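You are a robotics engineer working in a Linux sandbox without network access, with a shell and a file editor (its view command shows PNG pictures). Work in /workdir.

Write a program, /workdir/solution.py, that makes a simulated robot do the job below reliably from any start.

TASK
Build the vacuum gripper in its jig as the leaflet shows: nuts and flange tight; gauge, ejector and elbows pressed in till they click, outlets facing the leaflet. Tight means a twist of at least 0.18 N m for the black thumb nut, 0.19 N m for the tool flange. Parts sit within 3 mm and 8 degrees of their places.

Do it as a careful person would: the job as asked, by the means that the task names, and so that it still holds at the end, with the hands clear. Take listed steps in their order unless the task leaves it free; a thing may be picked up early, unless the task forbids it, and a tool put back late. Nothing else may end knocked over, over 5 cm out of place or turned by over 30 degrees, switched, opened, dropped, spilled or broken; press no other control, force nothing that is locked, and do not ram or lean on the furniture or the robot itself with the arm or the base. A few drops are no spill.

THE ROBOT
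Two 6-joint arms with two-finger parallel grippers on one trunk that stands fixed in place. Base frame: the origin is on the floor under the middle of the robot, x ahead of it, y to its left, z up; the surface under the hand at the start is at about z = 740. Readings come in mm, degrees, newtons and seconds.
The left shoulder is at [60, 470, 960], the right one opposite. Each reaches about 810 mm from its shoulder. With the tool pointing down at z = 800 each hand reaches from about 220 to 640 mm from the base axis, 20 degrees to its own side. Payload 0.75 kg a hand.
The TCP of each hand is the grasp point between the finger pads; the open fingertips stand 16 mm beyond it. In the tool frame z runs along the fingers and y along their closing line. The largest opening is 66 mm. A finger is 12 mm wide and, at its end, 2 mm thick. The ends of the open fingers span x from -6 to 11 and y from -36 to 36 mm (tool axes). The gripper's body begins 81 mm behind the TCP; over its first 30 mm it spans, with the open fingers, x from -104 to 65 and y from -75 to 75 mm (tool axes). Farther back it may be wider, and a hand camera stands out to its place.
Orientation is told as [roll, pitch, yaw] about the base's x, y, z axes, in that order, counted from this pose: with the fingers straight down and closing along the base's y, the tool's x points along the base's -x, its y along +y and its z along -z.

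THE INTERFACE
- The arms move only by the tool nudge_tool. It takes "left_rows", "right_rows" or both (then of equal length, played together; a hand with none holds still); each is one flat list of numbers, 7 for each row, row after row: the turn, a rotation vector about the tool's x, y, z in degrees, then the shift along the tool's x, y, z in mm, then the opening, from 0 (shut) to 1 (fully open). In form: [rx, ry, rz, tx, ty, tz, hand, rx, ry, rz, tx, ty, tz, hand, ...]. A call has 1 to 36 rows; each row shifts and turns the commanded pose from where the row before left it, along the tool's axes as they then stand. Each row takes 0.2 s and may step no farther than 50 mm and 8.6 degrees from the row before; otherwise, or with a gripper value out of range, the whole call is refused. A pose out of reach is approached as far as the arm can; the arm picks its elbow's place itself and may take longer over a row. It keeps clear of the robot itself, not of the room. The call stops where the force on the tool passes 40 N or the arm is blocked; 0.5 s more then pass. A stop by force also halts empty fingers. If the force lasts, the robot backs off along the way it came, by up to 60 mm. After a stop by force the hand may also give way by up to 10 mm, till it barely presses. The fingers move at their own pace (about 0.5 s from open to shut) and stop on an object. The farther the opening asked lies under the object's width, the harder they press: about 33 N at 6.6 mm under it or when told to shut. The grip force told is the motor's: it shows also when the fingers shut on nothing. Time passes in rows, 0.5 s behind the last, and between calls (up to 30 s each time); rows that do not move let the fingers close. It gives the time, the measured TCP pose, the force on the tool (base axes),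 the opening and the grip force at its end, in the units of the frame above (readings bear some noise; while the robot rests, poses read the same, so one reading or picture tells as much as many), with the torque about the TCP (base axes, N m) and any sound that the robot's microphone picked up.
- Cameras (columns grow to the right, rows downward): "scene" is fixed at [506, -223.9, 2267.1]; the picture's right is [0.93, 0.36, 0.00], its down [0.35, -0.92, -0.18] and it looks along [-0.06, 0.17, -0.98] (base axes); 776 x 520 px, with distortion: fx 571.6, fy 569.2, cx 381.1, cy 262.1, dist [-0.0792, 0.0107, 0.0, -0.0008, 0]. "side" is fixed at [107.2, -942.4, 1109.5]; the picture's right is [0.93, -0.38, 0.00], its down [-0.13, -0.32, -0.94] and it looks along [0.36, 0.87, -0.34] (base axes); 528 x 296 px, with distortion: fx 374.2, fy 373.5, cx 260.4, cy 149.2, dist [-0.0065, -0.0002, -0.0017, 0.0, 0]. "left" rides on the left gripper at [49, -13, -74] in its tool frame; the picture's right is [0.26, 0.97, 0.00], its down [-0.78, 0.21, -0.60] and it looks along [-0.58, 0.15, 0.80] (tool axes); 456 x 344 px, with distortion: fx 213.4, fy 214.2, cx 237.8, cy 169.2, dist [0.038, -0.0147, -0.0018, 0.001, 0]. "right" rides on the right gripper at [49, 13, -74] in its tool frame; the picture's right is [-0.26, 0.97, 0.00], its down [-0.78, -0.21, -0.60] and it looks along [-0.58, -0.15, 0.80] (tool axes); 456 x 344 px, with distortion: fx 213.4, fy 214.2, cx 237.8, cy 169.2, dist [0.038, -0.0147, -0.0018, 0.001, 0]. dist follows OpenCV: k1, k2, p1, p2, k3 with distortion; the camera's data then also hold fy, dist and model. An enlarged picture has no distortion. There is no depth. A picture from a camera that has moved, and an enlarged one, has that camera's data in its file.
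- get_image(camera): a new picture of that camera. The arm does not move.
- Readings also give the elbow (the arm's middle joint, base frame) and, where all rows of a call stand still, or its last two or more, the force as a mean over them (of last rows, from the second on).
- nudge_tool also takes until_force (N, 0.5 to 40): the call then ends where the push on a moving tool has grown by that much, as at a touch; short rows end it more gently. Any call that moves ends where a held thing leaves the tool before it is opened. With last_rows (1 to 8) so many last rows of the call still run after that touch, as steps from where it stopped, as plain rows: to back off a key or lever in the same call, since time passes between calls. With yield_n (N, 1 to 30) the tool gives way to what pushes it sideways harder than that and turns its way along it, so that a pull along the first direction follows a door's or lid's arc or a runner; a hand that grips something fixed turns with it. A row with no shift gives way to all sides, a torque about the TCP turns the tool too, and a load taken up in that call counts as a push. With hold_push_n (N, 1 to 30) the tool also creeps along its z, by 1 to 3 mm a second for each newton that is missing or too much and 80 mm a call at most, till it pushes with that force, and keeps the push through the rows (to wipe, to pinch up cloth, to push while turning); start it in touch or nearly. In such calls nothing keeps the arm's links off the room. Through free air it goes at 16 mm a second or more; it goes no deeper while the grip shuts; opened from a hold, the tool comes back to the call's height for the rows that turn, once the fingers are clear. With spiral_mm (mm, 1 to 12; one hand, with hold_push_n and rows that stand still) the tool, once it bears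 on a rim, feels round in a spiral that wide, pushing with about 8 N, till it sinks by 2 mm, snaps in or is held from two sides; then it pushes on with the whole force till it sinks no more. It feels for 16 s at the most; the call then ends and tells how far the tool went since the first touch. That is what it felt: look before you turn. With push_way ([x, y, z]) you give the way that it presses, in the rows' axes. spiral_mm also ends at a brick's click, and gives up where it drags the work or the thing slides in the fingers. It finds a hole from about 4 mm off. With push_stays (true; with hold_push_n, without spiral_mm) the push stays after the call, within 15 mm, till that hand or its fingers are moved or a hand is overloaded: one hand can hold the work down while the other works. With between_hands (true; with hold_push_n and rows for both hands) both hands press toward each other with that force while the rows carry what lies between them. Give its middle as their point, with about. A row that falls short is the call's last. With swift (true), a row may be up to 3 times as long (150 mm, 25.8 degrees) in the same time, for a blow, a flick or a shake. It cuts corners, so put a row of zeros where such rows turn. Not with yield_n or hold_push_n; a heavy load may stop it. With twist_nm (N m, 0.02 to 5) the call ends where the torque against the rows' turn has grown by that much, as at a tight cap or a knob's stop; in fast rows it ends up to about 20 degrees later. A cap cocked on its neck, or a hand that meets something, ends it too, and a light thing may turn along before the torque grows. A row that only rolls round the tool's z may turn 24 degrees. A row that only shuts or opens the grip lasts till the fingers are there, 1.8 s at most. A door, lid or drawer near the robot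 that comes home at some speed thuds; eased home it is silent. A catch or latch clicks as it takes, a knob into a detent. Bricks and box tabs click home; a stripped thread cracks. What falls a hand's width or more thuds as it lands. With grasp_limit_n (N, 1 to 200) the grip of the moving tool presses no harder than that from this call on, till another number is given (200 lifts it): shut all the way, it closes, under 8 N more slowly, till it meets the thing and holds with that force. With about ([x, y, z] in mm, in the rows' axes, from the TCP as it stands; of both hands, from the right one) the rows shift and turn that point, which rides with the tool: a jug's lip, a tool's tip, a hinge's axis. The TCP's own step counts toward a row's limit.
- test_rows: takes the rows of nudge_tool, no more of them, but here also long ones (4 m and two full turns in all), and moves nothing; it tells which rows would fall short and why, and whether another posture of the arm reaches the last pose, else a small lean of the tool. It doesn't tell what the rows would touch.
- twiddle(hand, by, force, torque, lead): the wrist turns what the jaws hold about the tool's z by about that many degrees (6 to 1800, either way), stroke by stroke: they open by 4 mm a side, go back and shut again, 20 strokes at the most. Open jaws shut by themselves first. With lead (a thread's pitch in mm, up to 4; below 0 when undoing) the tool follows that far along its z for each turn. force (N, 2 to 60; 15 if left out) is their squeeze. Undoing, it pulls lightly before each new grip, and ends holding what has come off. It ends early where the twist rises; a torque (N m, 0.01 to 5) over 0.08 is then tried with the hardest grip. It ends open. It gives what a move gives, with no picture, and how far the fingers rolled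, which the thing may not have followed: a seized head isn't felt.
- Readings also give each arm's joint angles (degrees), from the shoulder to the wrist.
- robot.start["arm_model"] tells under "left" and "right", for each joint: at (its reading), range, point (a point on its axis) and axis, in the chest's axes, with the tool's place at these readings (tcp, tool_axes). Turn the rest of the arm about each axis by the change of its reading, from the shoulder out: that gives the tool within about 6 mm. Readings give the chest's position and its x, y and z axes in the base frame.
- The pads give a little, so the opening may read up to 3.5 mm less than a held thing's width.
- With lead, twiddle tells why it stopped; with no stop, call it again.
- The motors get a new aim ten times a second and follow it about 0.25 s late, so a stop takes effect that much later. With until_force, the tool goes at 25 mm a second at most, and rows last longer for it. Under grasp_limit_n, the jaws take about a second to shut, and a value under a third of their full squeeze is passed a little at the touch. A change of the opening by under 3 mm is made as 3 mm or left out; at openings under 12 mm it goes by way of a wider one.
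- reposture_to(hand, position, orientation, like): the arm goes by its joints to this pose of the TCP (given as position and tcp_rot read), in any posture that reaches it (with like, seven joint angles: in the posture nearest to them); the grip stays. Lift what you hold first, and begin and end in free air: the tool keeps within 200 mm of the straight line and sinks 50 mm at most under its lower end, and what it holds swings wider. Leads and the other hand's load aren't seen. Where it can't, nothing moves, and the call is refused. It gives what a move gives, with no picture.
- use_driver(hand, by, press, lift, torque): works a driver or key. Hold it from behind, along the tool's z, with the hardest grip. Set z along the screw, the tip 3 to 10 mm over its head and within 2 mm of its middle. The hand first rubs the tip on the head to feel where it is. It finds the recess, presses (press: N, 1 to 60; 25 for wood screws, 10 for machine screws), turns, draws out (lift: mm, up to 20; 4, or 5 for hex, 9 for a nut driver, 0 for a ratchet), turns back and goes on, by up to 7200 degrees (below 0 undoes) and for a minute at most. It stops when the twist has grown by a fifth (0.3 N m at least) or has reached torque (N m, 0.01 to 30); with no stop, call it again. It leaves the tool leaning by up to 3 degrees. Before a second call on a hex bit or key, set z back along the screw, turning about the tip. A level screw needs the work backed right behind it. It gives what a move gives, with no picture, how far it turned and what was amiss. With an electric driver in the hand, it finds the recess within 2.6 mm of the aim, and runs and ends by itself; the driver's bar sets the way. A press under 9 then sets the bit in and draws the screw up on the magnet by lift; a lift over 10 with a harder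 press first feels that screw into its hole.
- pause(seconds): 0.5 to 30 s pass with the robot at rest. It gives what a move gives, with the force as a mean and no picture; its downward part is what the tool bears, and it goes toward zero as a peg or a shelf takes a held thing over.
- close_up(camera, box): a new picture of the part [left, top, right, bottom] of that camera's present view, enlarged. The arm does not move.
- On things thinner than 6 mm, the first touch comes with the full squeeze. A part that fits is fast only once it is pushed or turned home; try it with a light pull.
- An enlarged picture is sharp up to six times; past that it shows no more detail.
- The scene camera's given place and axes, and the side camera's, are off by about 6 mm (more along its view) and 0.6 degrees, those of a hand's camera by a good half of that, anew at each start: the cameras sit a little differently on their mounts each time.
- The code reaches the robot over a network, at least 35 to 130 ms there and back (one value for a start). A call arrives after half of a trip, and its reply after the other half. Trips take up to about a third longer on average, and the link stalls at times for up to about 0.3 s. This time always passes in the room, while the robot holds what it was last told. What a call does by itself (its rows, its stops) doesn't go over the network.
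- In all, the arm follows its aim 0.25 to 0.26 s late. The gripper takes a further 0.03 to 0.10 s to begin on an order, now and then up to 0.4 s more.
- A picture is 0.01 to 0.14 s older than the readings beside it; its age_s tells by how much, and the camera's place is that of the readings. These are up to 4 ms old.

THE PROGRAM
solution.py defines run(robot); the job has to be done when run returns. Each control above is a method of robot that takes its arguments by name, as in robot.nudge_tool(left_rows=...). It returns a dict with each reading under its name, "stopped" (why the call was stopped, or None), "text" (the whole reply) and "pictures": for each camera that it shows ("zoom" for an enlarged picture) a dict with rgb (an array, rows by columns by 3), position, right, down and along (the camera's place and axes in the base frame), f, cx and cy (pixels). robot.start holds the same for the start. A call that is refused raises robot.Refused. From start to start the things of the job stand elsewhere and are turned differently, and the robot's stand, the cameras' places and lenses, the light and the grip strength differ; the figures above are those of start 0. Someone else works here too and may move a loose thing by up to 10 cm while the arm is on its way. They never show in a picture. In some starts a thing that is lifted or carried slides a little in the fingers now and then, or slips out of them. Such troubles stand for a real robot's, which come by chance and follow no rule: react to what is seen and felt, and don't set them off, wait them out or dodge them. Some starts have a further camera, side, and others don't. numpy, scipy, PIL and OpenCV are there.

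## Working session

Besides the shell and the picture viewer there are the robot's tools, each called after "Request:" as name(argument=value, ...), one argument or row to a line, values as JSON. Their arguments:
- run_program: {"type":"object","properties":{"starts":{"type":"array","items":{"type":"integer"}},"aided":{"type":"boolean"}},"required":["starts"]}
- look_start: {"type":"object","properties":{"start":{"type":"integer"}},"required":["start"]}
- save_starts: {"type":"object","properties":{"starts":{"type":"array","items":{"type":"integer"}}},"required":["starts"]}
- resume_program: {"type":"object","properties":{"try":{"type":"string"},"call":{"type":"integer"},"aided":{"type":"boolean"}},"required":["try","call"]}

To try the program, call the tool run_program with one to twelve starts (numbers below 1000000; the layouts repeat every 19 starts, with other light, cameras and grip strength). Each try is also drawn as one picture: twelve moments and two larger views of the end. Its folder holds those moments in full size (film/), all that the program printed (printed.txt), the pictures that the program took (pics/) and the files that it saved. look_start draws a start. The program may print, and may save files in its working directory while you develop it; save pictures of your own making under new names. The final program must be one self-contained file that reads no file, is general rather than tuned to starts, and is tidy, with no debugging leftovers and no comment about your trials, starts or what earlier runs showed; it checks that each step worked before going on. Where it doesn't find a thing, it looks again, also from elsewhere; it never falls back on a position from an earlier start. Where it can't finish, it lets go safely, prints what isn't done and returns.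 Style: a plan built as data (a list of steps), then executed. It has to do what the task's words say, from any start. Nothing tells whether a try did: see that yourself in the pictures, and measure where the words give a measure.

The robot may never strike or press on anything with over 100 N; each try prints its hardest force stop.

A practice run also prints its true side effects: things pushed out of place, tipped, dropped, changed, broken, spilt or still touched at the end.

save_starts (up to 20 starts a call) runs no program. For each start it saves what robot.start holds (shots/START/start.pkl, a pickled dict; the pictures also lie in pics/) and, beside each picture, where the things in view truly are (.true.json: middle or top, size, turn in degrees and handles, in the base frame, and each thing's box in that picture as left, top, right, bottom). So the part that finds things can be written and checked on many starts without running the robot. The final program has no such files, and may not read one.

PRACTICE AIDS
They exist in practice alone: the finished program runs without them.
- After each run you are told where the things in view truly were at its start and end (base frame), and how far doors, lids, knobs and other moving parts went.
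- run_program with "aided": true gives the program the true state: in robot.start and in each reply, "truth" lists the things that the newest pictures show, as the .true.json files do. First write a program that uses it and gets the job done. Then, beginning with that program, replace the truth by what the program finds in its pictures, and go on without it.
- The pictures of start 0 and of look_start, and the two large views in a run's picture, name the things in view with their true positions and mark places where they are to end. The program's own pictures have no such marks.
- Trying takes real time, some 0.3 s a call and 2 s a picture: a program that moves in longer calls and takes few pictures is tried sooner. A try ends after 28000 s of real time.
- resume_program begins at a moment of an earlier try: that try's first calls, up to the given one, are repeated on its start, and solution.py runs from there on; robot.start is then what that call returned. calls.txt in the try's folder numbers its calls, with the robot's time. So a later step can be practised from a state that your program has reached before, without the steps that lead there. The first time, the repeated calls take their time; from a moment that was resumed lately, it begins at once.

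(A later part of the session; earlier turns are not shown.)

```bash
cd /workdir; wc -l src/*.py dev/*.py
```

```text
    88 src/a_frames.py
   183 src/b_shapes.py
   218 src/c_vision.py
   256 src/d_survey.py
   378 src/e_arm.py
   165 src/f_planner.py
   194 src/g_cell.py
    81 src/h_routes.py
   318 src/i_builder.py
    29 src/j_run.py
    13 dev/bed.py
     3 dev/build.py
    30 dev/cal1.py
    26 dev/cal2.py
    26 dev/cal3.py
    13 dev/ck.py
    21 dev/det.py
    34 dev/dims.py
    51 dev/dry.py
    14 dev/dry0.py
    22 dev/dv.py
     9 dev/ed.py
    80 dev/edge0.py
    25 dev/kin0.py
    10 dev/lay.py
    55 dev/lib0.py
    30 dev/meas.py
    22 dev/mos.py
    24 dev/off.py
    19 dev/plt.py
    71 dev/rig.py
   107 dev/rig2.py
     8 dev/sh.py
     9 dev/tr.py
  2632 total
```

```bash
cd /workdir; cat src/a_frames.py src/b_shapes.py
```

```text
"""Builds the vacuum gripper of the leaflet in its jig.

The scene camera maps the bench. Each arm is then calibrated against the jig with its hand
camera, and every part is measured again before it is gripped, in the fingers and in its place.
Lengths are in mm and angles in degrees. The world frame is the base frame raised to the bench top.
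"""
import itertools
from dataclasses import dataclass, field
from functools import lru_cache

import cv2
import numpy as np
from scipy.optimize import least_squares
from scipy.spatial import ConvexHull
from scipy.spatial.transform import Rotation

BENCH = np.array([0.0, 0.0, 740.0])
UP = np.array([0.0, 0.0, 1.0])


class Trouble(Exception):
    """A step did not go as planned and may be tried again."""


# ---------------------------------------------------------------------------- poses

def pose(rotation=np.eye(3), position=(0, 0, 0)):
    T = np.eye(4)
    T[:3, :3], T[:3, 3] = rotation, position
    return T


def shift(x=0.0, y=0.0, z=0.0):
    return pose(position=(x, y, z))


def turn(axis, degrees):
    """The turn about one axis; an array of angles gives a stack of poses."""
    angle = np.radians(degrees)
    i, j = {'x': (1, 2), 'y': (2, 0), 'z': (0, 1)}[axis]
    T = np.tile(np.eye(4), np.shape(angle) + (1, 1))
    T[..., i, i] = T[..., j, j] = np.cos(angle)
    T[..., j, i], T[..., i, j] = np.sin(angle), -np.sin(angle)
    return T


inverse = np.linalg.inv


def carry(T, points):
    return np.asarray(points, float) @ T[:3, :3].T + T[:3, 3]


def from_twist(twist):
    """The pose for a shift and a rotation vector."""
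    return pose(cv2.Rodrigues(np.radians(twist[3:]))[0], twist[:3])


def to_twist(T):
    return np.r_[T[:3, 3], Rotation.from_matrix(T[:3, :3]).as_rotvec(degrees=True)]


def between(A, B, share):
    return A @ from_twist(share * to_twist(inverse(A) @ B))


def heading(vector):
    return np.degrees(np.arctan2(vector[1], vector[0]))


def wrap(degrees, period=360.0):
    return (degrees + period / 2) % period - period / 2


def tilt(T):
    return np.degrees(np.arccos(np.clip(T[2, 2], -1, 1)))


def norm(vectors):
    return np.linalg.norm(vectors, axis=-1)


def unit(vectors):
    return vectors / (norm(vectors)[..., None] + 1e-9)


DOWN = turn('y', 180)

# ---------------------------------------------------------------------------- shapes

BEIGE = (180, 168, 146)
BLACK, DARK, GREY, LIGHT, WHITE = (35, 35, 35), (80, 80, 83), (150, 152, 156), (220, 220, 218), (240, 242, 248)
METAL = (225, 225, 222)
GREEN, BLUE, ORANGE, BRASS = (150, 200, 70), (55, 95, 190), (245, 135, 70), (205, 160, 75)
NAVY, BROWN = (20, 35, 90), (70, 50, 15)


class Solid:
    """A convex body. Its steep faces look darker; those of bare metal mirror the bench."""

    def __init__(self, corners, colour):
        self.corners, self.colour = np.array(corners, float), colour
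        self.top, self.side = np.array(colour, float), 0.72 * np.array(BEIGE if colour == METAL else colour)
        hull = ConvexHull(self.corners)
        planes = np.unique(hull.equations.round(5) + 0.0, axis=0)
        self.normals, self.offsets = planes[:, :3], -planes[:, 3]
        self.edge_ends, self.edge_normals = [], []
        for face, neighbours in enumerate(hull.neighbors):
            for k, other in enumerate(neighbours):
                normals = hull.equations[[face, other], :3]
                if other > face and normals[0] @ normals[1] < 0.9999:
                    self.edge_ends.append(self.corners[np.delete(hull.simplices[face], k)])
                    self.edge_normals.append(normals)

    def moved(self, T):
        return Solid(carry(T, self.corners), self.colour)


def box(xs, ys, zs, colour):
    return Solid(list(itertools.product(xs, ys, zs)), colour)


def drum(diameter, zs, colour, at=(0, 0), top=None, sides=24):
    """An upright cylinder, or a cone if it has another diameter at the top."""
    angles = np.arange(sides) * 2 * np.pi / sides
    ring = np.c_[np.cos(angles), np.sin(angles)] / (1 + np.cos(np.pi / sides))
    ends = zip((diameter, top or diameter), zs)
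    return Solid(np.vstack([np.c_[ring * size + at, np.full(sides, z)] for size, z in ends]), colour)


def spot(diameter, z, colour, at=(0, 0)):
    """A hole or a round mark on a level face."""
    return drum(diameter, (z - 0.05, z + 0.05), colour, at)


class Shape:
    """A rigid group of solids."""

    def __init__(self, *solids):
        self.solids = solids
        self.bodies = [s for s in solids if np.ptp(s.corners, axis=0).min() > 0.2]
        self.centres = np.array([s.corners.mean(0) for s in solids])
        self.radii = np.array([norm(s.corners - c).max() for s, c in zip(solids, self.centres)])
        self.corners = np.vstack([s.corners for s in solids])
        self.middle = (self.corners.min(0) + self.corners.max(0)) / 2
        self.radius = norm(self.corners - self.middle).max()
        self.edge_ends = np.vstack([s.edge_ends for s in solids])
        self.edge_normals = np.vstack([s.edge_normals for s in solids])
        self.edge_sharp = self.edge_normals.prod(1).sum(1) < 0.8
        dots = np.vstack([np.linspace(a, b, int(norm(b - a) / 8) + 2) for a, b in self.edge_ends])
        self.skin = dots[np.unique(np.round(dots / 8), axis=0, return_index=True)[1]]


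@dataclass(eq=False)
class Thing:
    kind: str
    shape: Shape
    T: np.ndarray

    @property
    def middle(self):
        return carry(self.T, self.shape.middle)

    def at(self, T):
        return Thing(self.kind, self.shape, T)


NESTS = (135, 45, -45, -135)


def jig_shape():
    solids = [box((-40, 40), (-200, 200), (0, 8), DARK)]
    solids += [spot(9, 8.6, LIGHT, at) for at in itertools.product((-27, 27), (-186, 186))]
    for y in NESTS:
        solids += [drum(50.2, (8, 13.4), GREY, (0, y)), spot(43, 13.4, DARK, (0, y))]
        profile = ((22.5, 8), (31.5, 8), (31.5, 35), (25.5, 35), (22.5, 32))
        solids += [Solid([(x, y + side * u, z) for x in (-15.6, 15.6) for u, z in profile], GREY) for side in (-1, 1)]
    return Shape(*solids)


def bar_shape():
    solids = [box((-20, 20), (-195, 195), (0, 20), METAL), spot(28, 20, BLUE, (0, 90)), spot(28, 20, ORANGE, (0, -90))]
    solids += [spot(11 if y in NESTS else 10.3, 20.05, BLACK, (0, y)) for y in (*NESTS, 177, 90, 0, -90, -177)]
    return Shape(*solids)


def stem(colour):
    return drum(7, (0, 2), colour, top=9.8), drum(9.8, (2, 12), colour)


def outlet(diameter, xs, z, colour):
    return drum(diameter, xs, colour).moved(shift(z=z) @ turn('y', 90))


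SHAPES = {
    'jig': jig_shape(),
    'bar': bar_shape(),
    'holder': Shape(box((-80, 80), (-100, 100), (0, 16), DARK)),
    'leaflet': Shape(Solid([(x, y, z) for y in (-211, 211) for x, z in ((0, 0), (150, 262), (185, 0))], LIGHT)),
    'plunger': Shape(drum(42, (0, 8), BLACK, top=26), drum(22, (8, 20), BLACK), box((-21.8, 21.8), (-21.8, 21.8), (20.4, 27.5), GREEN),
                     drum(9.8, (27.5, 92), GREY), drum(9.8, (92, 97), GREY, top=4.4)),
    'spring': Shape(drum(20.6, (1, 29.5), BLUE), spot(11.5, 29.5, NAVY)),
    'nut': Shape(drum(16.4, (0, 2), BRASS), drum(27.2, (2, 14), BLACK), spot(16.4, 14, BRASS), spot(10.4, 14.05, BROWN)),
    'flange': Shape(*stem(GREY), drum(26, (12, 40), METAL), drum(49.4, (40, 52), METAL)),
    'gauge': Shape(*stem(BRASS), drum(17, (12, 26), BRASS), drum(39.5, (26.5, 45.7), BLUE), spot(34, 45.7, WHITE)),
    'ejector': Shape(*stem(BRASS), box((-17.8, 17.8), (-9.8, 9.8), (12.2, 39.8), ORANGE), outlet(14, (17.8, 39.8), 28, WHITE)),
    'elbow': Shape(*stem(BRASS), drum(17.8, (12, 35), GREY), drum(17.8, (35, 38), GREY, top=12),
                   outlet(14.8, (0, 22), 29, GREY), outlet(12.4, (22, 25.8), 29, BLUE)),
}


def resting(kind, *angles, axis='x'):
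    """The poses of a part that rests on the bench, with its middle over the origin, tipped by these angles."""
    shape, tipped = SHAPES[kind], [turn(axis, angle) for angle in angles]
    return [shift(*-carry(T, shape.middle)[:2], -carry(T, shape.corners)[:, 2].min()) @ T for T in tipped]


# How many of each part there are, how many turns about its axis leave it alike and how it can rest.
COUNTS = {'plunger': 4, 'spring': 4, 'nut': 4, 'flange': 1, 'gauge': 1, 'ejector': 1, 'elbow': 2, 'bar': 1}
FOLDS = {'plunger': 4, 'spring': 24, 'nut': 24, 'flange': 24, 'gauge': 24, 'ejector': 1, 'elbow': 1, 'bar': 1}
RESTS = {'plunger': resting('plunger', 0, 90, 105), 'spring': resting('spring', 0, 90), 'nut': resting('nut', 0, 90, 180),
         'flange': resting('flange', 0, 62, 180), 'gauge': resting('gauge', 0, 90, 60, 180),
         'ejector': resting('ejector', 90, -90, 180) + resting('ejector', -90, axis='y'),
         'elbow': resting('elbow', 90, -90), 'bar': resting('bar', 0)}
BODY = Thing('robot', Shape(box((-200, 175), (-640, 640), (0, 94), BLACK),
                            *(drum(180, (94, 260), BLACK, (60, y), sides=12) for y in (-470, 470))), np.eye(4))

# Sections of a finger in the hand's frame, from the tip back: z, least x, most x, inner y, outer y.
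FINGER = np.array([(15.95, -1.94, 8.1, 0.0, 1.45), (-10.0, -10.9, 13.2, 2.45, 13.2), (-22.0, -15.5, 18.0, 3.4, 19.0),
                   (-36.0, -26.0, 27.0, 4.5, 25.0), (-70.0, -22.0, 20.0, 7.0, 26.5)])
TIP = np.array([2.8, 0.0, 16.0])


@lru_cache(maxsize=64)
def finger_shape(width, first, last):
    pairs = zip(FINGER[first:last], FINGER[first + 1:])
    return Shape(*(Solid([(x, side * (width / 2 + y), s[0]) for s in pair for x in s[1:3] for y in s[3:]], BLACK)
                   for pair in pairs for side in (-1, 1)))


def fingers(hand, width, first=0, last=4):
    return Thing('fingers', finger_shape(round(width, 1), first, last), hand)


@lru_cache(maxsize=None)
def gripper_balls(width):
    """Balls (x, y, z, radius) in the hand's frame that fill the fingers and, with a margin, the gripper and the wrist."""
    balls, sections = [], FINGER[::-1]
    for z in (15, 11, 6, 0, -7, -15, -24, -35, -48, -60):
        low, high, inner, outer = (np.interp(z, sections[:, 0], sections[:, k]) for k in range(1, 5))
        radius = (outer - inner) / 2
        for x in np.linspace(low + radius, high - radius, 4):
            balls += [(x, side * (width / 2 + inner + radius), z, radius) for side in (-1, 1)]
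    balls += [(x, y, -85, 20) for x in (-22, 10) for y in range(-63, 64, 18)]
    balls += [(50, y, -76, 20) for y in (-13, 13)]
    balls += [(x, 0, z, 30) for x, z in ((-55, -122), (-80, -114), (-98, -105))]
    balls += [(-8, 0, z, 49) for z in (-125, -165, -205)]
    return np.array(balls, float)


def clearance(centres, radii, things, limit=60.0):
    """How far balls stay from the things at least, up to the limit."""
    least = limit
    for thing in things:
        near = norm(centres - thing.middle) - radii < thing.shape.radius + least
        if near.any():
            local = carry(inverse(thing.T), centres[near])
            for solid in thing.shape.bodies:
                least = min(least, ((local @ solid.normals.T - solid.offsets).max(1) - radii[near]).min())
    return least
```

```bash
cd /workdir; cat src/c_vision.py src/d_survey.py
```

```text
# ---------------------------------------------------------------------------- pictures

def tone(rgb):
    """Brightness and two colour differences."""
    mix = np.array([[1 / 3, 1.2, -0.6], [1 / 3, -1.2, -0.6], [1 / 3, 0.0, 1.2]], np.float32)
    return np.asarray(rgb, np.float32) @ mix


class View:
    """A picture and the camera that took it."""

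    def __init__(self, rgb, T, focal, centre, distortion=(0, 0, 0, 0, 0)):
        self.rgb, self.T = rgb, T
        self.focal, self.centre = np.array(focal, float), np.array(centre, float)
        self.distortion = np.array(distortion, float)
        self.size = np.array(rgb.shape[1::-1])
        self.tones = None

    @classmethod
    def of(cls, picture):
        axes = np.array([picture['right'], picture['down'], picture['along']], float).T
        T = pose(Rotation.from_matrix(axes).as_matrix(), picture['position'] - BENCH)
        return cls(picture['rgb'], T, (picture['f'], picture.get('fy', picture['f'])),
                   (picture['cx'], picture['cy']), picture.get('dist', np.zeros(5)))

    @property
    def eye(self):
        return self.T[:3, 3]

    def project(self, points):
        local = (np.asarray(points, float) - self.eye) @ self.T[:3, :3]
        x, y = (local[..., i] / np.maximum(local[..., 2], 1.0) for i in (0, 1))
        k1, k2, p1, p2, k3 = self.distortion
        r = np.minimum(x * x + y * y, 2.5)
        gain = 1 + r * (k1 + r * (k2 + r * k3))
        bent = np.stack([x * gain + 2 * p1 * x * y + p2 * (r + 2 * x * x),
                         y * gain + 2 * p2 * x * y + p1 * (r + 2 * y * y)], -1)
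        return bent * self.focal + self.centre

    def rays(self, pixels):
        flat = (np.asarray(pixels, float).reshape(-1, 2) - self.centre) / self.focal
        if self.distortion.any() and len(flat):
            flat = cv2.undistortPoints(flat[:, None], np.eye(3), self.distortion)[:, 0]
        return unit(np.c_[flat, np.ones(len(flat))] @ self.T[:3, :3].T)

    def on_plane(self, pixels, height=0.0):
        rays = self.rays(pixels)
        return self.eye + rays * (height - self.eye[2]) / np.minimum(rays[:, 2:], -1e-3)

    def scale(self, point):
        """Pixels for each mm at that point."""
        return self.focal[0] / max((point - self.eye) @ self.T[:3, 2], 20.0)

    def holds(self, pixels, margin=3):
        return ((pixels > margin) & (pixels < self.size - 1 - margin)).all(-1)

    def balance(self, bench_colour):
        """Scales the colours so that the bench top gets its reference colour."""
        self.gain = np.float32(np.array(BEIGE) / np.maximum(bench_colour, 20))
        self.tones = cv2.GaussianBlur(tone(self.rgb * self.gain), (0, 0), 0.7)

    def expect(self, colours):
        """The tones that these colours take in this picture."""
        return tone(np.minimum(colours, 255 * self.gain))

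    def sample(self, pixels, image=None):
        grid = np.asarray(pixels, np.float32).reshape(len(pixels), -1, 2)
        image = self.tones if image is None else image
        values = cv2.remap(image, grid[..., 0], grid[..., 1], cv2.INTER_LINEAR, borderMode=cv2.BORDER_REPLICATE)
        return values.reshape(pixels.shape[:-1] + (3,))


def cast(eye, rays, things):
    """For each ray: how far it goes, the colour it meets and the index of that thing (-1: the bench)."""
    depth = np.where(rays[:, 2] < -1e-3, -eye[2] / np.minimum(rays[:, 2], -1e-3), 1e6)
    colour = np.tile(np.array(BEIGE, float), (len(rays), 1))
    owner = np.full(len(rays), -1)
    for index, thing in enumerate(things):
        origin, ways = carry(inverse(thing.T), eye), rays @ thing.T[:3, :3]
        offsets = thing.shape.centres - origin
        near = (ways @ offsets.T > 0) & ((offsets ** 2).sum(1) - (ways @ offsets.T) ** 2 < thing.shape.radii ** 2)
        for k in np.flatnonzero(near.any(0)):
            solid, chosen = thing.shape.solids[k], np.flatnonzero(near[:, k])
            slope = ways[chosen] @ solid.normals.T
            reach = (solid.offsets - solid.normals @ origin) / np.where(abs(slope) < 1e-9, 1e-9, slope)
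            entries = np.where(slope < 0, reach, -np.inf)
            entry = entries.max(1)
            hit = (entry > 0) & (entry < np.where(slope >= 0, reach, np.inf).min(1)) & (entry < depth[chosen])
            upward = solid.normals[entries[hit].argmax(1)] @ thing.T[2, :3]
            chosen = chosen[hit]
            depth[chosen], owner[chosen] = entry[hit], index
            colour[chosen] = solid.side + (solid.top - solid.side) * np.maximum(upward, -0.3)[:, None]
    return depth, colour, owner


@dataclass
class Outline:
    """Points on the visible edges of a thing (in its frame), with their normals and contrasts in a picture."""
    points: np.ndarray
    pixels: np.ndarray
    normals: np.ndarray
    contrasts: np.ndarray


def outline(view, thing, others, most=400):
    shape = thing.shape
    eye = carry(inverse(thing.T), view.eye)
    facing = ((eye - shape.edge_ends[:, :1]) * shape.edge_normals).sum(-1) > 0
    ends = shape.edge_ends[(facing[:, 0] != facing[:, 1]) | (facing.all(1) & shape.edge_sharp)]
    tips = view.project(carry(thing.T, ends))
    lengths = norm(ends[:, 1] - ends[:, 0]) * (view.holds(tips, -view.size[0]).any(1))
    total = np.r_[0, np.cumsum(lengths)]
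    count = int(np.clip(total[-1] * view.scale(thing.T[:3, 3]) / 2.5, 20, most))
    along = (np.arange(count) + 0.5) / count * total[-1]
    which = np.clip(np.searchsorted(total, along) - 1, 0, len(ends) - 1)
    ways = unit(ends[which, 1] - ends[which, 0])
    points = ends[which, 0] + ways * (along - total[which])[:, None]
    placed = carry(thing.T, points)
    pixels = view.project(placed)
    normals = unit(view.project(carry(thing.T, points + 0.05 * ways)) - pixels)[:, ::-1] * [1, -1]
    keep = view.holds(pixels)
    points, placed, pixels, normals = points[keep], placed[keep], pixels[keep], normals[keep]
    sides = np.r_[pixels + 1.2 * normals, pixels - 1.2 * normals, pixels]
    depth, colour, _ = cast(view.eye, view.rays(sides), [thing, *others])
    ahead, behind, _ = np.split(view.expect(colour), 3)
    beyond = (depth - np.tile(norm(placed - view.eye), 3)).reshape(3, -1)
    leeway = 3 + 4 / view.scale(thing.middle)
    keep = (beyond[2] > -0.8) & (beyond[:2].min(0) > -leeway) & (norm(ahead - behind) > 22)
    return Outline(points[keep], pixels[keep], normals[keep], (ahead - behind)[keep])


def match_edges(view, line, reach):
    """Searches along each normal for the expected contrast; gives the offsets and which were found."""
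    spacing = max(0.5, reach / 10)
    steps = np.arange(-np.ceil(reach / spacing) - 2, np.ceil(reach / spacing) + 3) * spacing
    strip = view.sample(line.pixels[:, None] + steps[:, None] * line.normals[:, None])
    rise = (strip[:, 2:] - strip[:, :-2]) / (2 * spacing)
    slope = (rise * unit(line.contrasts)[:, None]).sum(-1)
    before, here, after = slope[:, :-2], slope[:, 1:-1], slope[:, 2:]
    steps, enough = steps[2:-2], 1.5 + 0.03 * norm(line.contrasts)[:, None]
    peaks = (here >= before) & (here > after) & (here > enough) & (here > 0.4 * norm(rise[:, 1:-1]))
    merit = peaks * np.minimum(here, 5 * enough) * np.exp(-(steps / reach) ** 2)
    pick = np.arange(len(merit)), merit.argmax(1)
    bend = np.minimum(before[pick] - 2 * here[pick] + after[pick], -1e-6)
    offsets = steps[pick[1]] + spacing * np.clip(0.5 * (before[pick] - after[pick]) / bend, -1, 1)
    return offsets, merit[pick] > 0


def slide_outline(view, line, reach):
    """The shift in the picture, up to reach pixels, that lays an outline best on the picture's edges."""
    spacing = max(1.0, reach / 16)
    blurred = cv2.GaussianBlur(view.tones, (0, 0), 0.7 * spacing)
    steps = np.arange(-reach, reach + 0.1, spacing)
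    shifts = np.stack(np.meshgrid(steps, steps), -1).reshape(-1, 2)
    few = slice(None, None, len(line.pixels) // 150 + 1)
    spots, across = line.pixels[few, None] + shifts, spacing * line.normals[few, None]
    rise = view.sample(spots + across, blurred) - view.sample(spots - across, blurred)
    agree = (rise * unit(line.contrasts[few])[:, None]).sum(-1) / (norm(rise) + 12)
    merit = (agree * view.holds(spots)).mean(0) * (1 - 0.08 * (norm(shifts) / reach) ** 2)
    return shifts[merit.argmax()], merit.max()


@dataclass
class Fit:
    """A measured pose, the share of the outline that was found and the information about its twist."""
    T: np.ndarray
    share: float = 0.0
    count: int = 0
    information: np.ndarray = None


def track(views, thing, others, spread, frame=None, search=0.0, reach=2.5):
    """Fits the pose of a thing to its edges in the pictures.

    spread tells how far it may be off, as a twist in frame (at its middle, with the world's axes,
    unless given). search is how far to look for it first, reach how far to look for each edge.
    """
    frame = shift(*thing.middle) if frame is None else frame
    spread, local = np.array(spread, float), inverse(frame) @ thing.T
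    placed = lambda twist: frame @ from_twist(twist) @ local
    twist, fit = np.zeros(6), Fit(thing.T)
    for stage in ([search] if search else []) + [reach, 0.6 * reach, 0.4 * reach, 0.0, 0.0]:
        rough = bool(search) and stage == search
        search, moved, data, count = 0.0, thing.at(placed(twist)), [], 0
        for view in views:
            line = outline(view, moved, others)
            if len(line.points) < 8:
                continue
            window = max(max(stage, 0.7) * view.scale(moved.middle), 2.0)
            if rough:
                offsets = line.normals @ slide_outline(view, line, window)[0]
                found, window = np.ones(len(offsets), bool), 4.0
            else:
                offsets, found = match_edges(view, line, window)
            count += len(found)
            data.append((view, line.points[found], line.normals[found],
                         (line.pixels * line.normals).sum(1)[found] + offsets[found], np.full(found.sum(), window)))
        if sum(len(item[1]) for item in data) < 8:
            return Fit(thing.T)
        windows = np.concatenate([item[4] for item in data])

        def misfit(twist):
            T = placed(twist)
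            return np.concatenate([(view.project(carry(T, points)) * normals).sum(1) - aims
                                   for view, points, normals, aims, _ in data])

        errors = misfit(twist)
        slopes = np.stack([misfit(twist + 0.01 * e) - errors for e in np.eye(6)], 1) / 0.01
        step = np.zeros(6)
        for width in (1.0, 0.5, 0.3, 0.25):
            weights = 1 / (1 + ((errors + slopes @ step) / (width * windows)) ** 2) / (0.25 * windows) ** 2
            weights *= min(1.0, 40 / len(weights))
            information = slopes.T @ (slopes * weights[:, None])
            step = -np.linalg.solve(information + np.diag(spread ** -2), slopes.T @ (weights * errors) + twist / spread ** 2)
        twist = twist + step
        fit = Fit(placed(twist), (abs(errors + slopes @ step) < 0.6 * windows).sum() / count, count, information)
    return fit

# ---------------------------------------------------------------------------- the map from the scene camera

AREA = (150.0, 950.0), (-740.0, 740.0)
GRAIN = 0.7


def overhead(eye, rgb=None):
    """A view straight down from that place that covers the working area."""
    (near, far), (right, left) = AREA
    if rgb is None:
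        rgb = np.zeros((int((far - near) / GRAIN), int((left - right) / GRAIN), 3), np.uint8)
    axes = np.array([[0, -1, 0], [-1, 0, 0], [0, 0, -1]])
    return View(rgb, pose(axes, eye), [eye[2] / GRAIN] * 2, ((left - eye[1]) / GRAIN, (far - eye[0]) / GRAIN))


def stitch(tiles):
    """Joins enlarged pictures of one camera into an overhead view."""
    view = overhead(tiles[0].eye)
    total, weights = np.zeros(view.rgb.shape, np.float32), np.zeros(view.rgb.shape[:2], np.float32)
    for tile in tiles:
        corners = np.array([[0, 0], [1, 0], [1, 1], [0, 1]]) * (tile.size - 1)
        warp = cv2.getPerspectiveTransform(np.float32(corners), np.float32(view.project(tile.on_plane(corners))))
        ramps = [np.minimum(np.arange(n), np.arange(n)[::-1]) for n in tile.size]
        weight = cv2.warpPerspective(np.float32(np.minimum(ramps[0], ramps[1][:, None])), warp, view.size)
        total += cv2.warpPerspective(tile.rgb, warp, view.size) * weight[..., None]
        weights += weight
    view.rgb = np.uint8(total / np.maximum(weights, 1e-3)[..., None] + 0.5)
    middle = view.sample(view.project([(x, y, 0) for x in range(280, 680, 10) for y in range(-560, 560, 10)]), view.rgb)
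    view.balance(np.median(middle[middle.any(1)], 0))
    return view


def scan(robot):
    """Takes enlarged scene pictures over the whole working area and joins them."""
    scene = View.of(robot.start['pictures']['scene'])
    grid = [(x, y, 0) for x in np.linspace(*AREA[0], 30) for y in np.linspace(*AREA[1], 50)]
    pixels = scene.project(grid)
    pixels = pixels[scene.holds(pixels, 0)]
    size = scene.size / np.clip(1 / (GRAIN * scene.scale(np.array([450.0, 0, 0]))), 2, 6)
    low, high = np.maximum(pixels.min(0) - 4, 0), np.minimum(pixels.max(0) + 4, scene.size)
    starts = [np.linspace(a, b - s, int(np.ceil((b - a - s) / (0.92 * s))) + 1) for a, b, s in zip(low, high, size)]
    tiles = []
    for corner in itertools.product(*starts):
        if (abs(pixels - corner - size / 2) < size / 2).all(1).any():
            window = [float(value) for value in (*corner, *(corner + size))]
            tiles.append(View.of(robot.close_up(camera='scene', box=window)['pictures']['zoom']))
    return stitch(tiles)


def blanked(view, things):
    """The view, blacked out where it shows these things."""
    grid = np.stack(np.meshgrid(*(np.arange(2, n, 4) for n in view.size)), -1)
    covered = cv2.dilate(np.uint8(render(view, things, grid)[1] >= 0), np.ones((5, 5)))
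    view.rgb = view.rgb * (cv2.resize(covered, view.size, interpolation=cv2.INTER_NEAREST) == 0)[..., None]
    return view


def render(view, things, pixels):
    _, colour, owner = cast(view.eye, view.rays(pixels), things)
    return view.expect(colour).reshape(pixels.shape[:2] + (3,)), owner.reshape(pixels.shape[:2])


def find_large(view, kind, yaws, known, centre=(480, 0)):
    """Finds a large flat thing anywhere in an overhead view by its whole look."""
    step, shape = 5, SHAPES[kind]
    image = cv2.resize(view.tones, None, fx=1 / step, fy=1 / step, interpolation=cv2.INTER_AREA)
    for thing in known:
        covered = cv2.convexHull(np.int32(view.project(carry(thing.T, thing.shape.corners)) / step))
        cv2.fillConvexPoly(image, covered, tone(BEIGE).tolist())
    image = np.clip(image - tone(BEIGE), -70, 70)
    margin, found = 40, []
    image = cv2.copyMakeBorder(image, *[margin] * 4, cv2.BORDER_CONSTANT)
    for yaw in yaws:
        thing = Thing(kind, shape, shift(*centre) @ turn('z', yaw))
        corners = view.project(carry(thing.T, shape.corners))
        low, high = corners.min(0) - 4 * step, corners.max(0) + 4 * step
        grid = np.stack(np.meshgrid(*(np.arange(a, b, step / 2) for a, b in zip(low, high))), -1)
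        look = cv2.resize(render(view, [thing], grid)[0], None, fx=0.5, fy=0.5, interpolation=cv2.INTER_AREA)
        look = np.clip(look - tone(BEIGE), -70, 70)
        mask = cv2.dilate(np.float32(norm(look) > 5), np.ones((7, 7)))
        product = cv2.matchTemplate(image, look, cv2.TM_CCORR)
        power = cv2.matchTemplate((image ** 2).sum(-1), mask, cv2.TM_CCORR) + 100 * mask.sum()
        _, likeness, _, corner = cv2.minMaxLoc(product / np.sqrt(power * (look ** 2).sum()))
        moved = (np.array(corner) - margin + 0.25) * step - low
        way = np.diff(view.on_plane([low, low + moved], shape.middle[2]), axis=0)[0]
        found.append((likeness, thing.at(shift(*way) @ thing.T)))
    fits = []
    for _, thing in sorted(found, key=lambda item: -item[0])[:3]:
        fits.append(track([view], thing, known, (10, 10, 0.01, 0.01, 0.01, 5), reach=12))
        fits[-1] = track([view], thing.at(fits[-1].T), known, (3, 3, 0.01, 0.01, 0.01, 2))
    best = max(fits, key=lambda fit: fit.share * fit.count)
    return Thing(kind, shape, best.T), best


def find_bar(view, known):
    """Finds the bar and tells its ends apart by the two coloured rings."""
    bar, fit = find_large(view, 'bar', range(0, 360, 4), known)
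    rings = [view.sample(view.project(carry(bar.T @ shift(0, y, 20), drum(20, (0, 0.1), BLUE).corners)))[:, 2].mean()
             for y in (90, -90)]
    return bar.at(bar.T @ turn('z', 0 if rings[0] > rings[1] else 180)), fit


# Each colour, with the most glare that is expected on it.
PALETTE = {BEIGE: 0.0, BLACK: 0.45, DARK: 0.3, GREY: 0.3, LIGHT: 0.2, WHITE: 0.2, METAL: 0.2, GREEN: 0.35,
           BLUE: 0.3, ORANGE: 0.3, BRASS: 0.7, NAVY: 0.2, BROWN: 0.3}
# In glare, little but its bolt holes shows of the flange from afar.
DRILLED = Shape(*SHAPES['flange'].solids, *(spot(5.6, 52, BLACK, at) for at in itertools.product((-12.4, 12.4), repeat=2)))


def find_bench(bare):
    """The mask of the bench top, from that of its bare patches."""
    rim = max(cv2.findContours(bare, cv2.RETR_EXTERNAL, cv2.CHAIN_APPROX_SIMPLE)[0], key=cv2.contourArea)
    bench = cv2.fillConvexPoly(np.zeros(bare.shape, np.uint8), cv2.convexHull(rim), 1)
    bench[int(np.median([np.flatnonzero(column)[-1] for column in bare.T if column.any()])):] = 0
    return cv2.erode(bench, np.ones((5, 5))) > 0


class Survey:
    """Explains an overhead view, thing by thing. costs tells for each colour how badly it fits each pixel."""

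    def __init__(self, view, bench=None):
        self.view = view
        small = cv2.resize(view.rgb, None, fx=0.5, fy=0.5, interpolation=cv2.INTER_AREA)
        seen = cv2.erode(np.uint8(small.max(-1) > 0), np.ones((5, 5))) > 0
        ratios = small * view.gain / BEIGE
        bare = (np.ptp(ratios, axis=-1) < 0.11 * ratios.mean(-1)) & (abs(ratios.mean(-1) - 0.9) < 0.35)
        bare = cv2.morphologyEx(np.uint8(bare), cv2.MORPH_OPEN, np.ones((11, 11)))
        self.bench = (find_bench(bare) if bench is None else bench) & seen
        light = cv2.blur(ratios.mean(-1) * bare, (91, 91)) + 1e-3
        light /= cv2.blur(np.float32(bare), (91, 91)) + 1e-3
        levels = np.minimum(small * view.gain / light[..., None] // 5, 63).astype(int)
        levels, index = np.unique(levels.reshape(-1, 3) @ [4096, 64, 1], return_inverse=True)
        tones = tone(np.stack([levels // 4096, levels // 64 % 64, levels % 64], -1) * 5 + 2.5) * [0.6, 1, 1]
        self.costs = {}
        for colour, most in PALETTE.items():
            least = np.full(len(levels), 30.0)
            for shade, glare in itertools.product(np.arange(0.45, 1.06, 0.05), np.linspace(0, most, 8)):
                look = view.expect(shade * np.array(colour) + 255 * glare) * [0.6, 1, 1]
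                least = np.minimum(least, norm(tones - look) + 15 * glare + 12 * abs(shade - 1))
            self.costs[colour] = np.float32(least[index].reshape(bare.shape))
        self.unexplained = self.costs[BEIGE] * self.bench
        self.things = []

    def paint(self, thing, corner=(0, 0), size=None):
        """For each colour of a thing, a mask of where it shows."""
        colours = list({solid.colour: 0 for solid in thing.shape.solids})
        canvas = np.zeros(self.bench.shape if size is None else size[::-1], np.uint8)
        for solid in sorted(thing.shape.solids, key=lambda solid: carry(thing.T, solid.corners)[:, 2].max()):
            pixels = (self.view.project(carry(thing.T, solid.corners)) - 0.5) / 2 - corner
            cv2.fillConvexPoly(canvas, cv2.convexHull(np.int32(16 * pixels + 0.5)), 1 + colours.index(solid.colour), shift=4)
        return {colour: canvas == 1 + k for k, colour in enumerate(colours)}

    def accept(self, thing, margin=3):
        """Adds a thing; its pixels are explained from now on."""
        self.things.append(thing)
        for colour, mask in self.paint(thing).items():
            mask = cv2.dilate(np.uint8(mask), np.ones((margin, margin))) > 0
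            self.unexplained[mask] = np.minimum(self.unexplained, self.costs[colour] * (thing.kind != 'leaflet'))[mask]

    def find_leaflet(self):
        """The wedge that covers the most of what is not bench, beyond the work."""
        foreign = cv2.morphologyEx(np.uint8(self.unexplained > 20), cv2.MORPH_CLOSE, np.ones((5, 5)))
        merit = cv2.resize(np.float32(foreign - 0.5) * self.bench, None, fx=0.25, fy=0.25, interpolation=cv2.INTER_AREA)
        margin, best = 60, (-np.inf, None)
        merit = cv2.copyMakeBorder(merit, *[margin] * 4, cv2.BORDER_CONSTANT)
        place = np.array([700.0, 0.0, 0.0])
        for yaws in (range(-45, 46, 5), range(-45, 46), range(-45, 46)):
            best = -np.inf, None
            for yaw in yaws:
                leaflet = Thing('leaflet', SHAPES['leaflet'], shift(*place) @ turn('z', yaw))
                pixels = self.view.project(carry(leaflet.T, leaflet.shape.corners)) / 8
                low = pixels.min(0)
                wedge = cv2.fillConvexPoly(np.zeros(np.int32(np.ptp(pixels, axis=0))[::-1] + 2, np.float32),
                                           cv2.convexHull(np.int32(pixels - low + 0.5)), 1)
                _, covered, _, corner = cv2.minMaxLoc(cv2.matchTemplate(merit, wedge, cv2.TM_CCORR))
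                way = np.diff(self.view.on_plane([8 * low, 8 * (np.array(corner) - margin + 0.5)]), axis=0)[0]
                best = max(best, (covered, leaflet.at(shift(*way) @ leaflet.T)), key=lambda item: item[0])
            place = best[1].T[:3, 3]
        return best[1]

    def match(self, thing, reach):
        """Slides a thing by up to reach pixels to where it explains the most; gives that gain and the thing there."""
        pixels = (self.view.project(carry(thing.T, thing.shape.corners)) - 0.5) / 2
        corner = np.int32(pixels.min(0)) - 1
        size = np.int32(pixels.max(0)) + 2 - corner
        centre = [float(value) for value in corner + (size - 1) / 2]
        window = lambda image: cv2.getRectSubPix(image, (size + 2 * reach).tolist(), centre)
        gain = sum(cv2.matchTemplate(window(self.unexplained) - window(self.costs[colour]), np.float32(mask), cv2.TM_CCORR)
                   for colour, mask in self.paint(thing, corner, size).items())
        _, best, _, at = cv2.minMaxLoc(gain)
        way = np.diff(self.view.on_plane([2 * corner, 2 * (corner + at - reach)], thing.middle[2]), axis=0)[0]
        return best, thing.at(shift(*way) @ thing.T)

    def candidates(self, kind, count):
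        """The likeliest poses for parts of a kind."""
        shape, fold = (DRILLED, 4) if kind == 'flange' else (SHAPES[kind], FOLDS[kind])
        masks, found = self.paint(Thing(kind, shape, shift(450) @ RESTS[kind][0])), []
        hints = sum(np.sqrt(mask.sum()) * cv2.GaussianBlur(np.maximum(self.unexplained - self.costs[colour] - 4, 0), (0, 0), 7)
                    for colour, mask in masks.items())
        for _ in range(count + 4):
            pixel = cv2.minMaxLoc(hints)[3]
            cv2.circle(hints, pixel, 20, 0, -1)
            place = self.view.on_plane([2 * np.array(pixel)], 15)[0] * [1, 1, 0]
            for rest in RESTS[kind]:
                tried = [self.match(Thing(kind, shape, shift(*place) @ turn('z', yaw) @ rest), 16)
                         for yaw in range(0, 360 // fold if abs(rest[2, 2]) > 0.99 else 360, 15)]
                found += [thing for gain, thing in sorted(tried, key=lambda item: -item[0])[:2] if gain > 0]
        return found

    def find_parts(self, wanted):
        """Finds up to so many parts of each kind, the plainest first."""
        pool, wanted = [], dict(wanted)
        for kind, count in wanted.items():
            for thing in self.candidates(kind, count) if count else []:
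                fit = track([self.view], thing, self.things, (2, 2, 0.01, 0.01, 0.01, 6), reach=3)
                usual = abs(thing.T[2, 2] - RESTS[kind][0][2, 2]) < 0.1
                if fit.share > 0.35:
                    pool.append((fit.share * (1.0 if usual else 0.85), thing.at(fit.T)))
        found = []
        while pool:
            merits = [share ** 2 * (self.match(thing, 1)[0] + 500 * share) for share, thing in pool]
            if max(merits) < 300:
                break
            share, part = pool[int(np.argmax(merits))]
            self.accept(part)
            part.shape = SHAPES[part.kind]
            found.append(part)
            wanted[part.kind] -= 1
            pool = [item for item in pool if wanted[item[1].kind] and norm(item[1].middle[:2] - part.middle[:2]) > 17]
        return found + (self.find_parts(wanted) if found else [])


def bedded(part, plates):
    """The part as it comes to rest, tipped if need be, on the bench and on these flat things."""
    dots = np.vstack([np.linspace(a, b, int(norm(b - a) / 2.5) + 2) for a, b in part.shape.edge_ends])
    tips = np.array(list(itertools.product(range(-40, 41, 4), repeat=2)))
    centre = carry(part.T, part.shape.skin.mean(0))
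    poses = shift(*centre) @ turn('x', tips[:, 0]) @ turn('y', tips[:, 1]) @ shift(*-centre) @ part.T
    points = np.array([carry(T, dots) for T in poses])
    lifts = -points[..., 2]
    for plate in plates:
        *half, height = plate.shape.solids[0].corners.max(0)
        lifts = np.where((abs(carry(inverse(plate.T), points)[..., :2]) < half).all(-1), height - points[..., 2], lifts)
    best = (lifts.max(1) + 0.02 * norm(tips)).argmin()
    return shift(z=lifts[best].max()) @ poses[best]


def gap_between(thing, others, limit):
    points = carry(thing.T, thing.shape.skin)
    return clearance(points, np.zeros(len(points)), others, limit)


def is_round(thing):
    """Whether a turn about the vertical leaves the thing alike."""
    return FOLDS.get(thing.kind) == 24 and abs(thing.T[2, 2]) > 0.9
```

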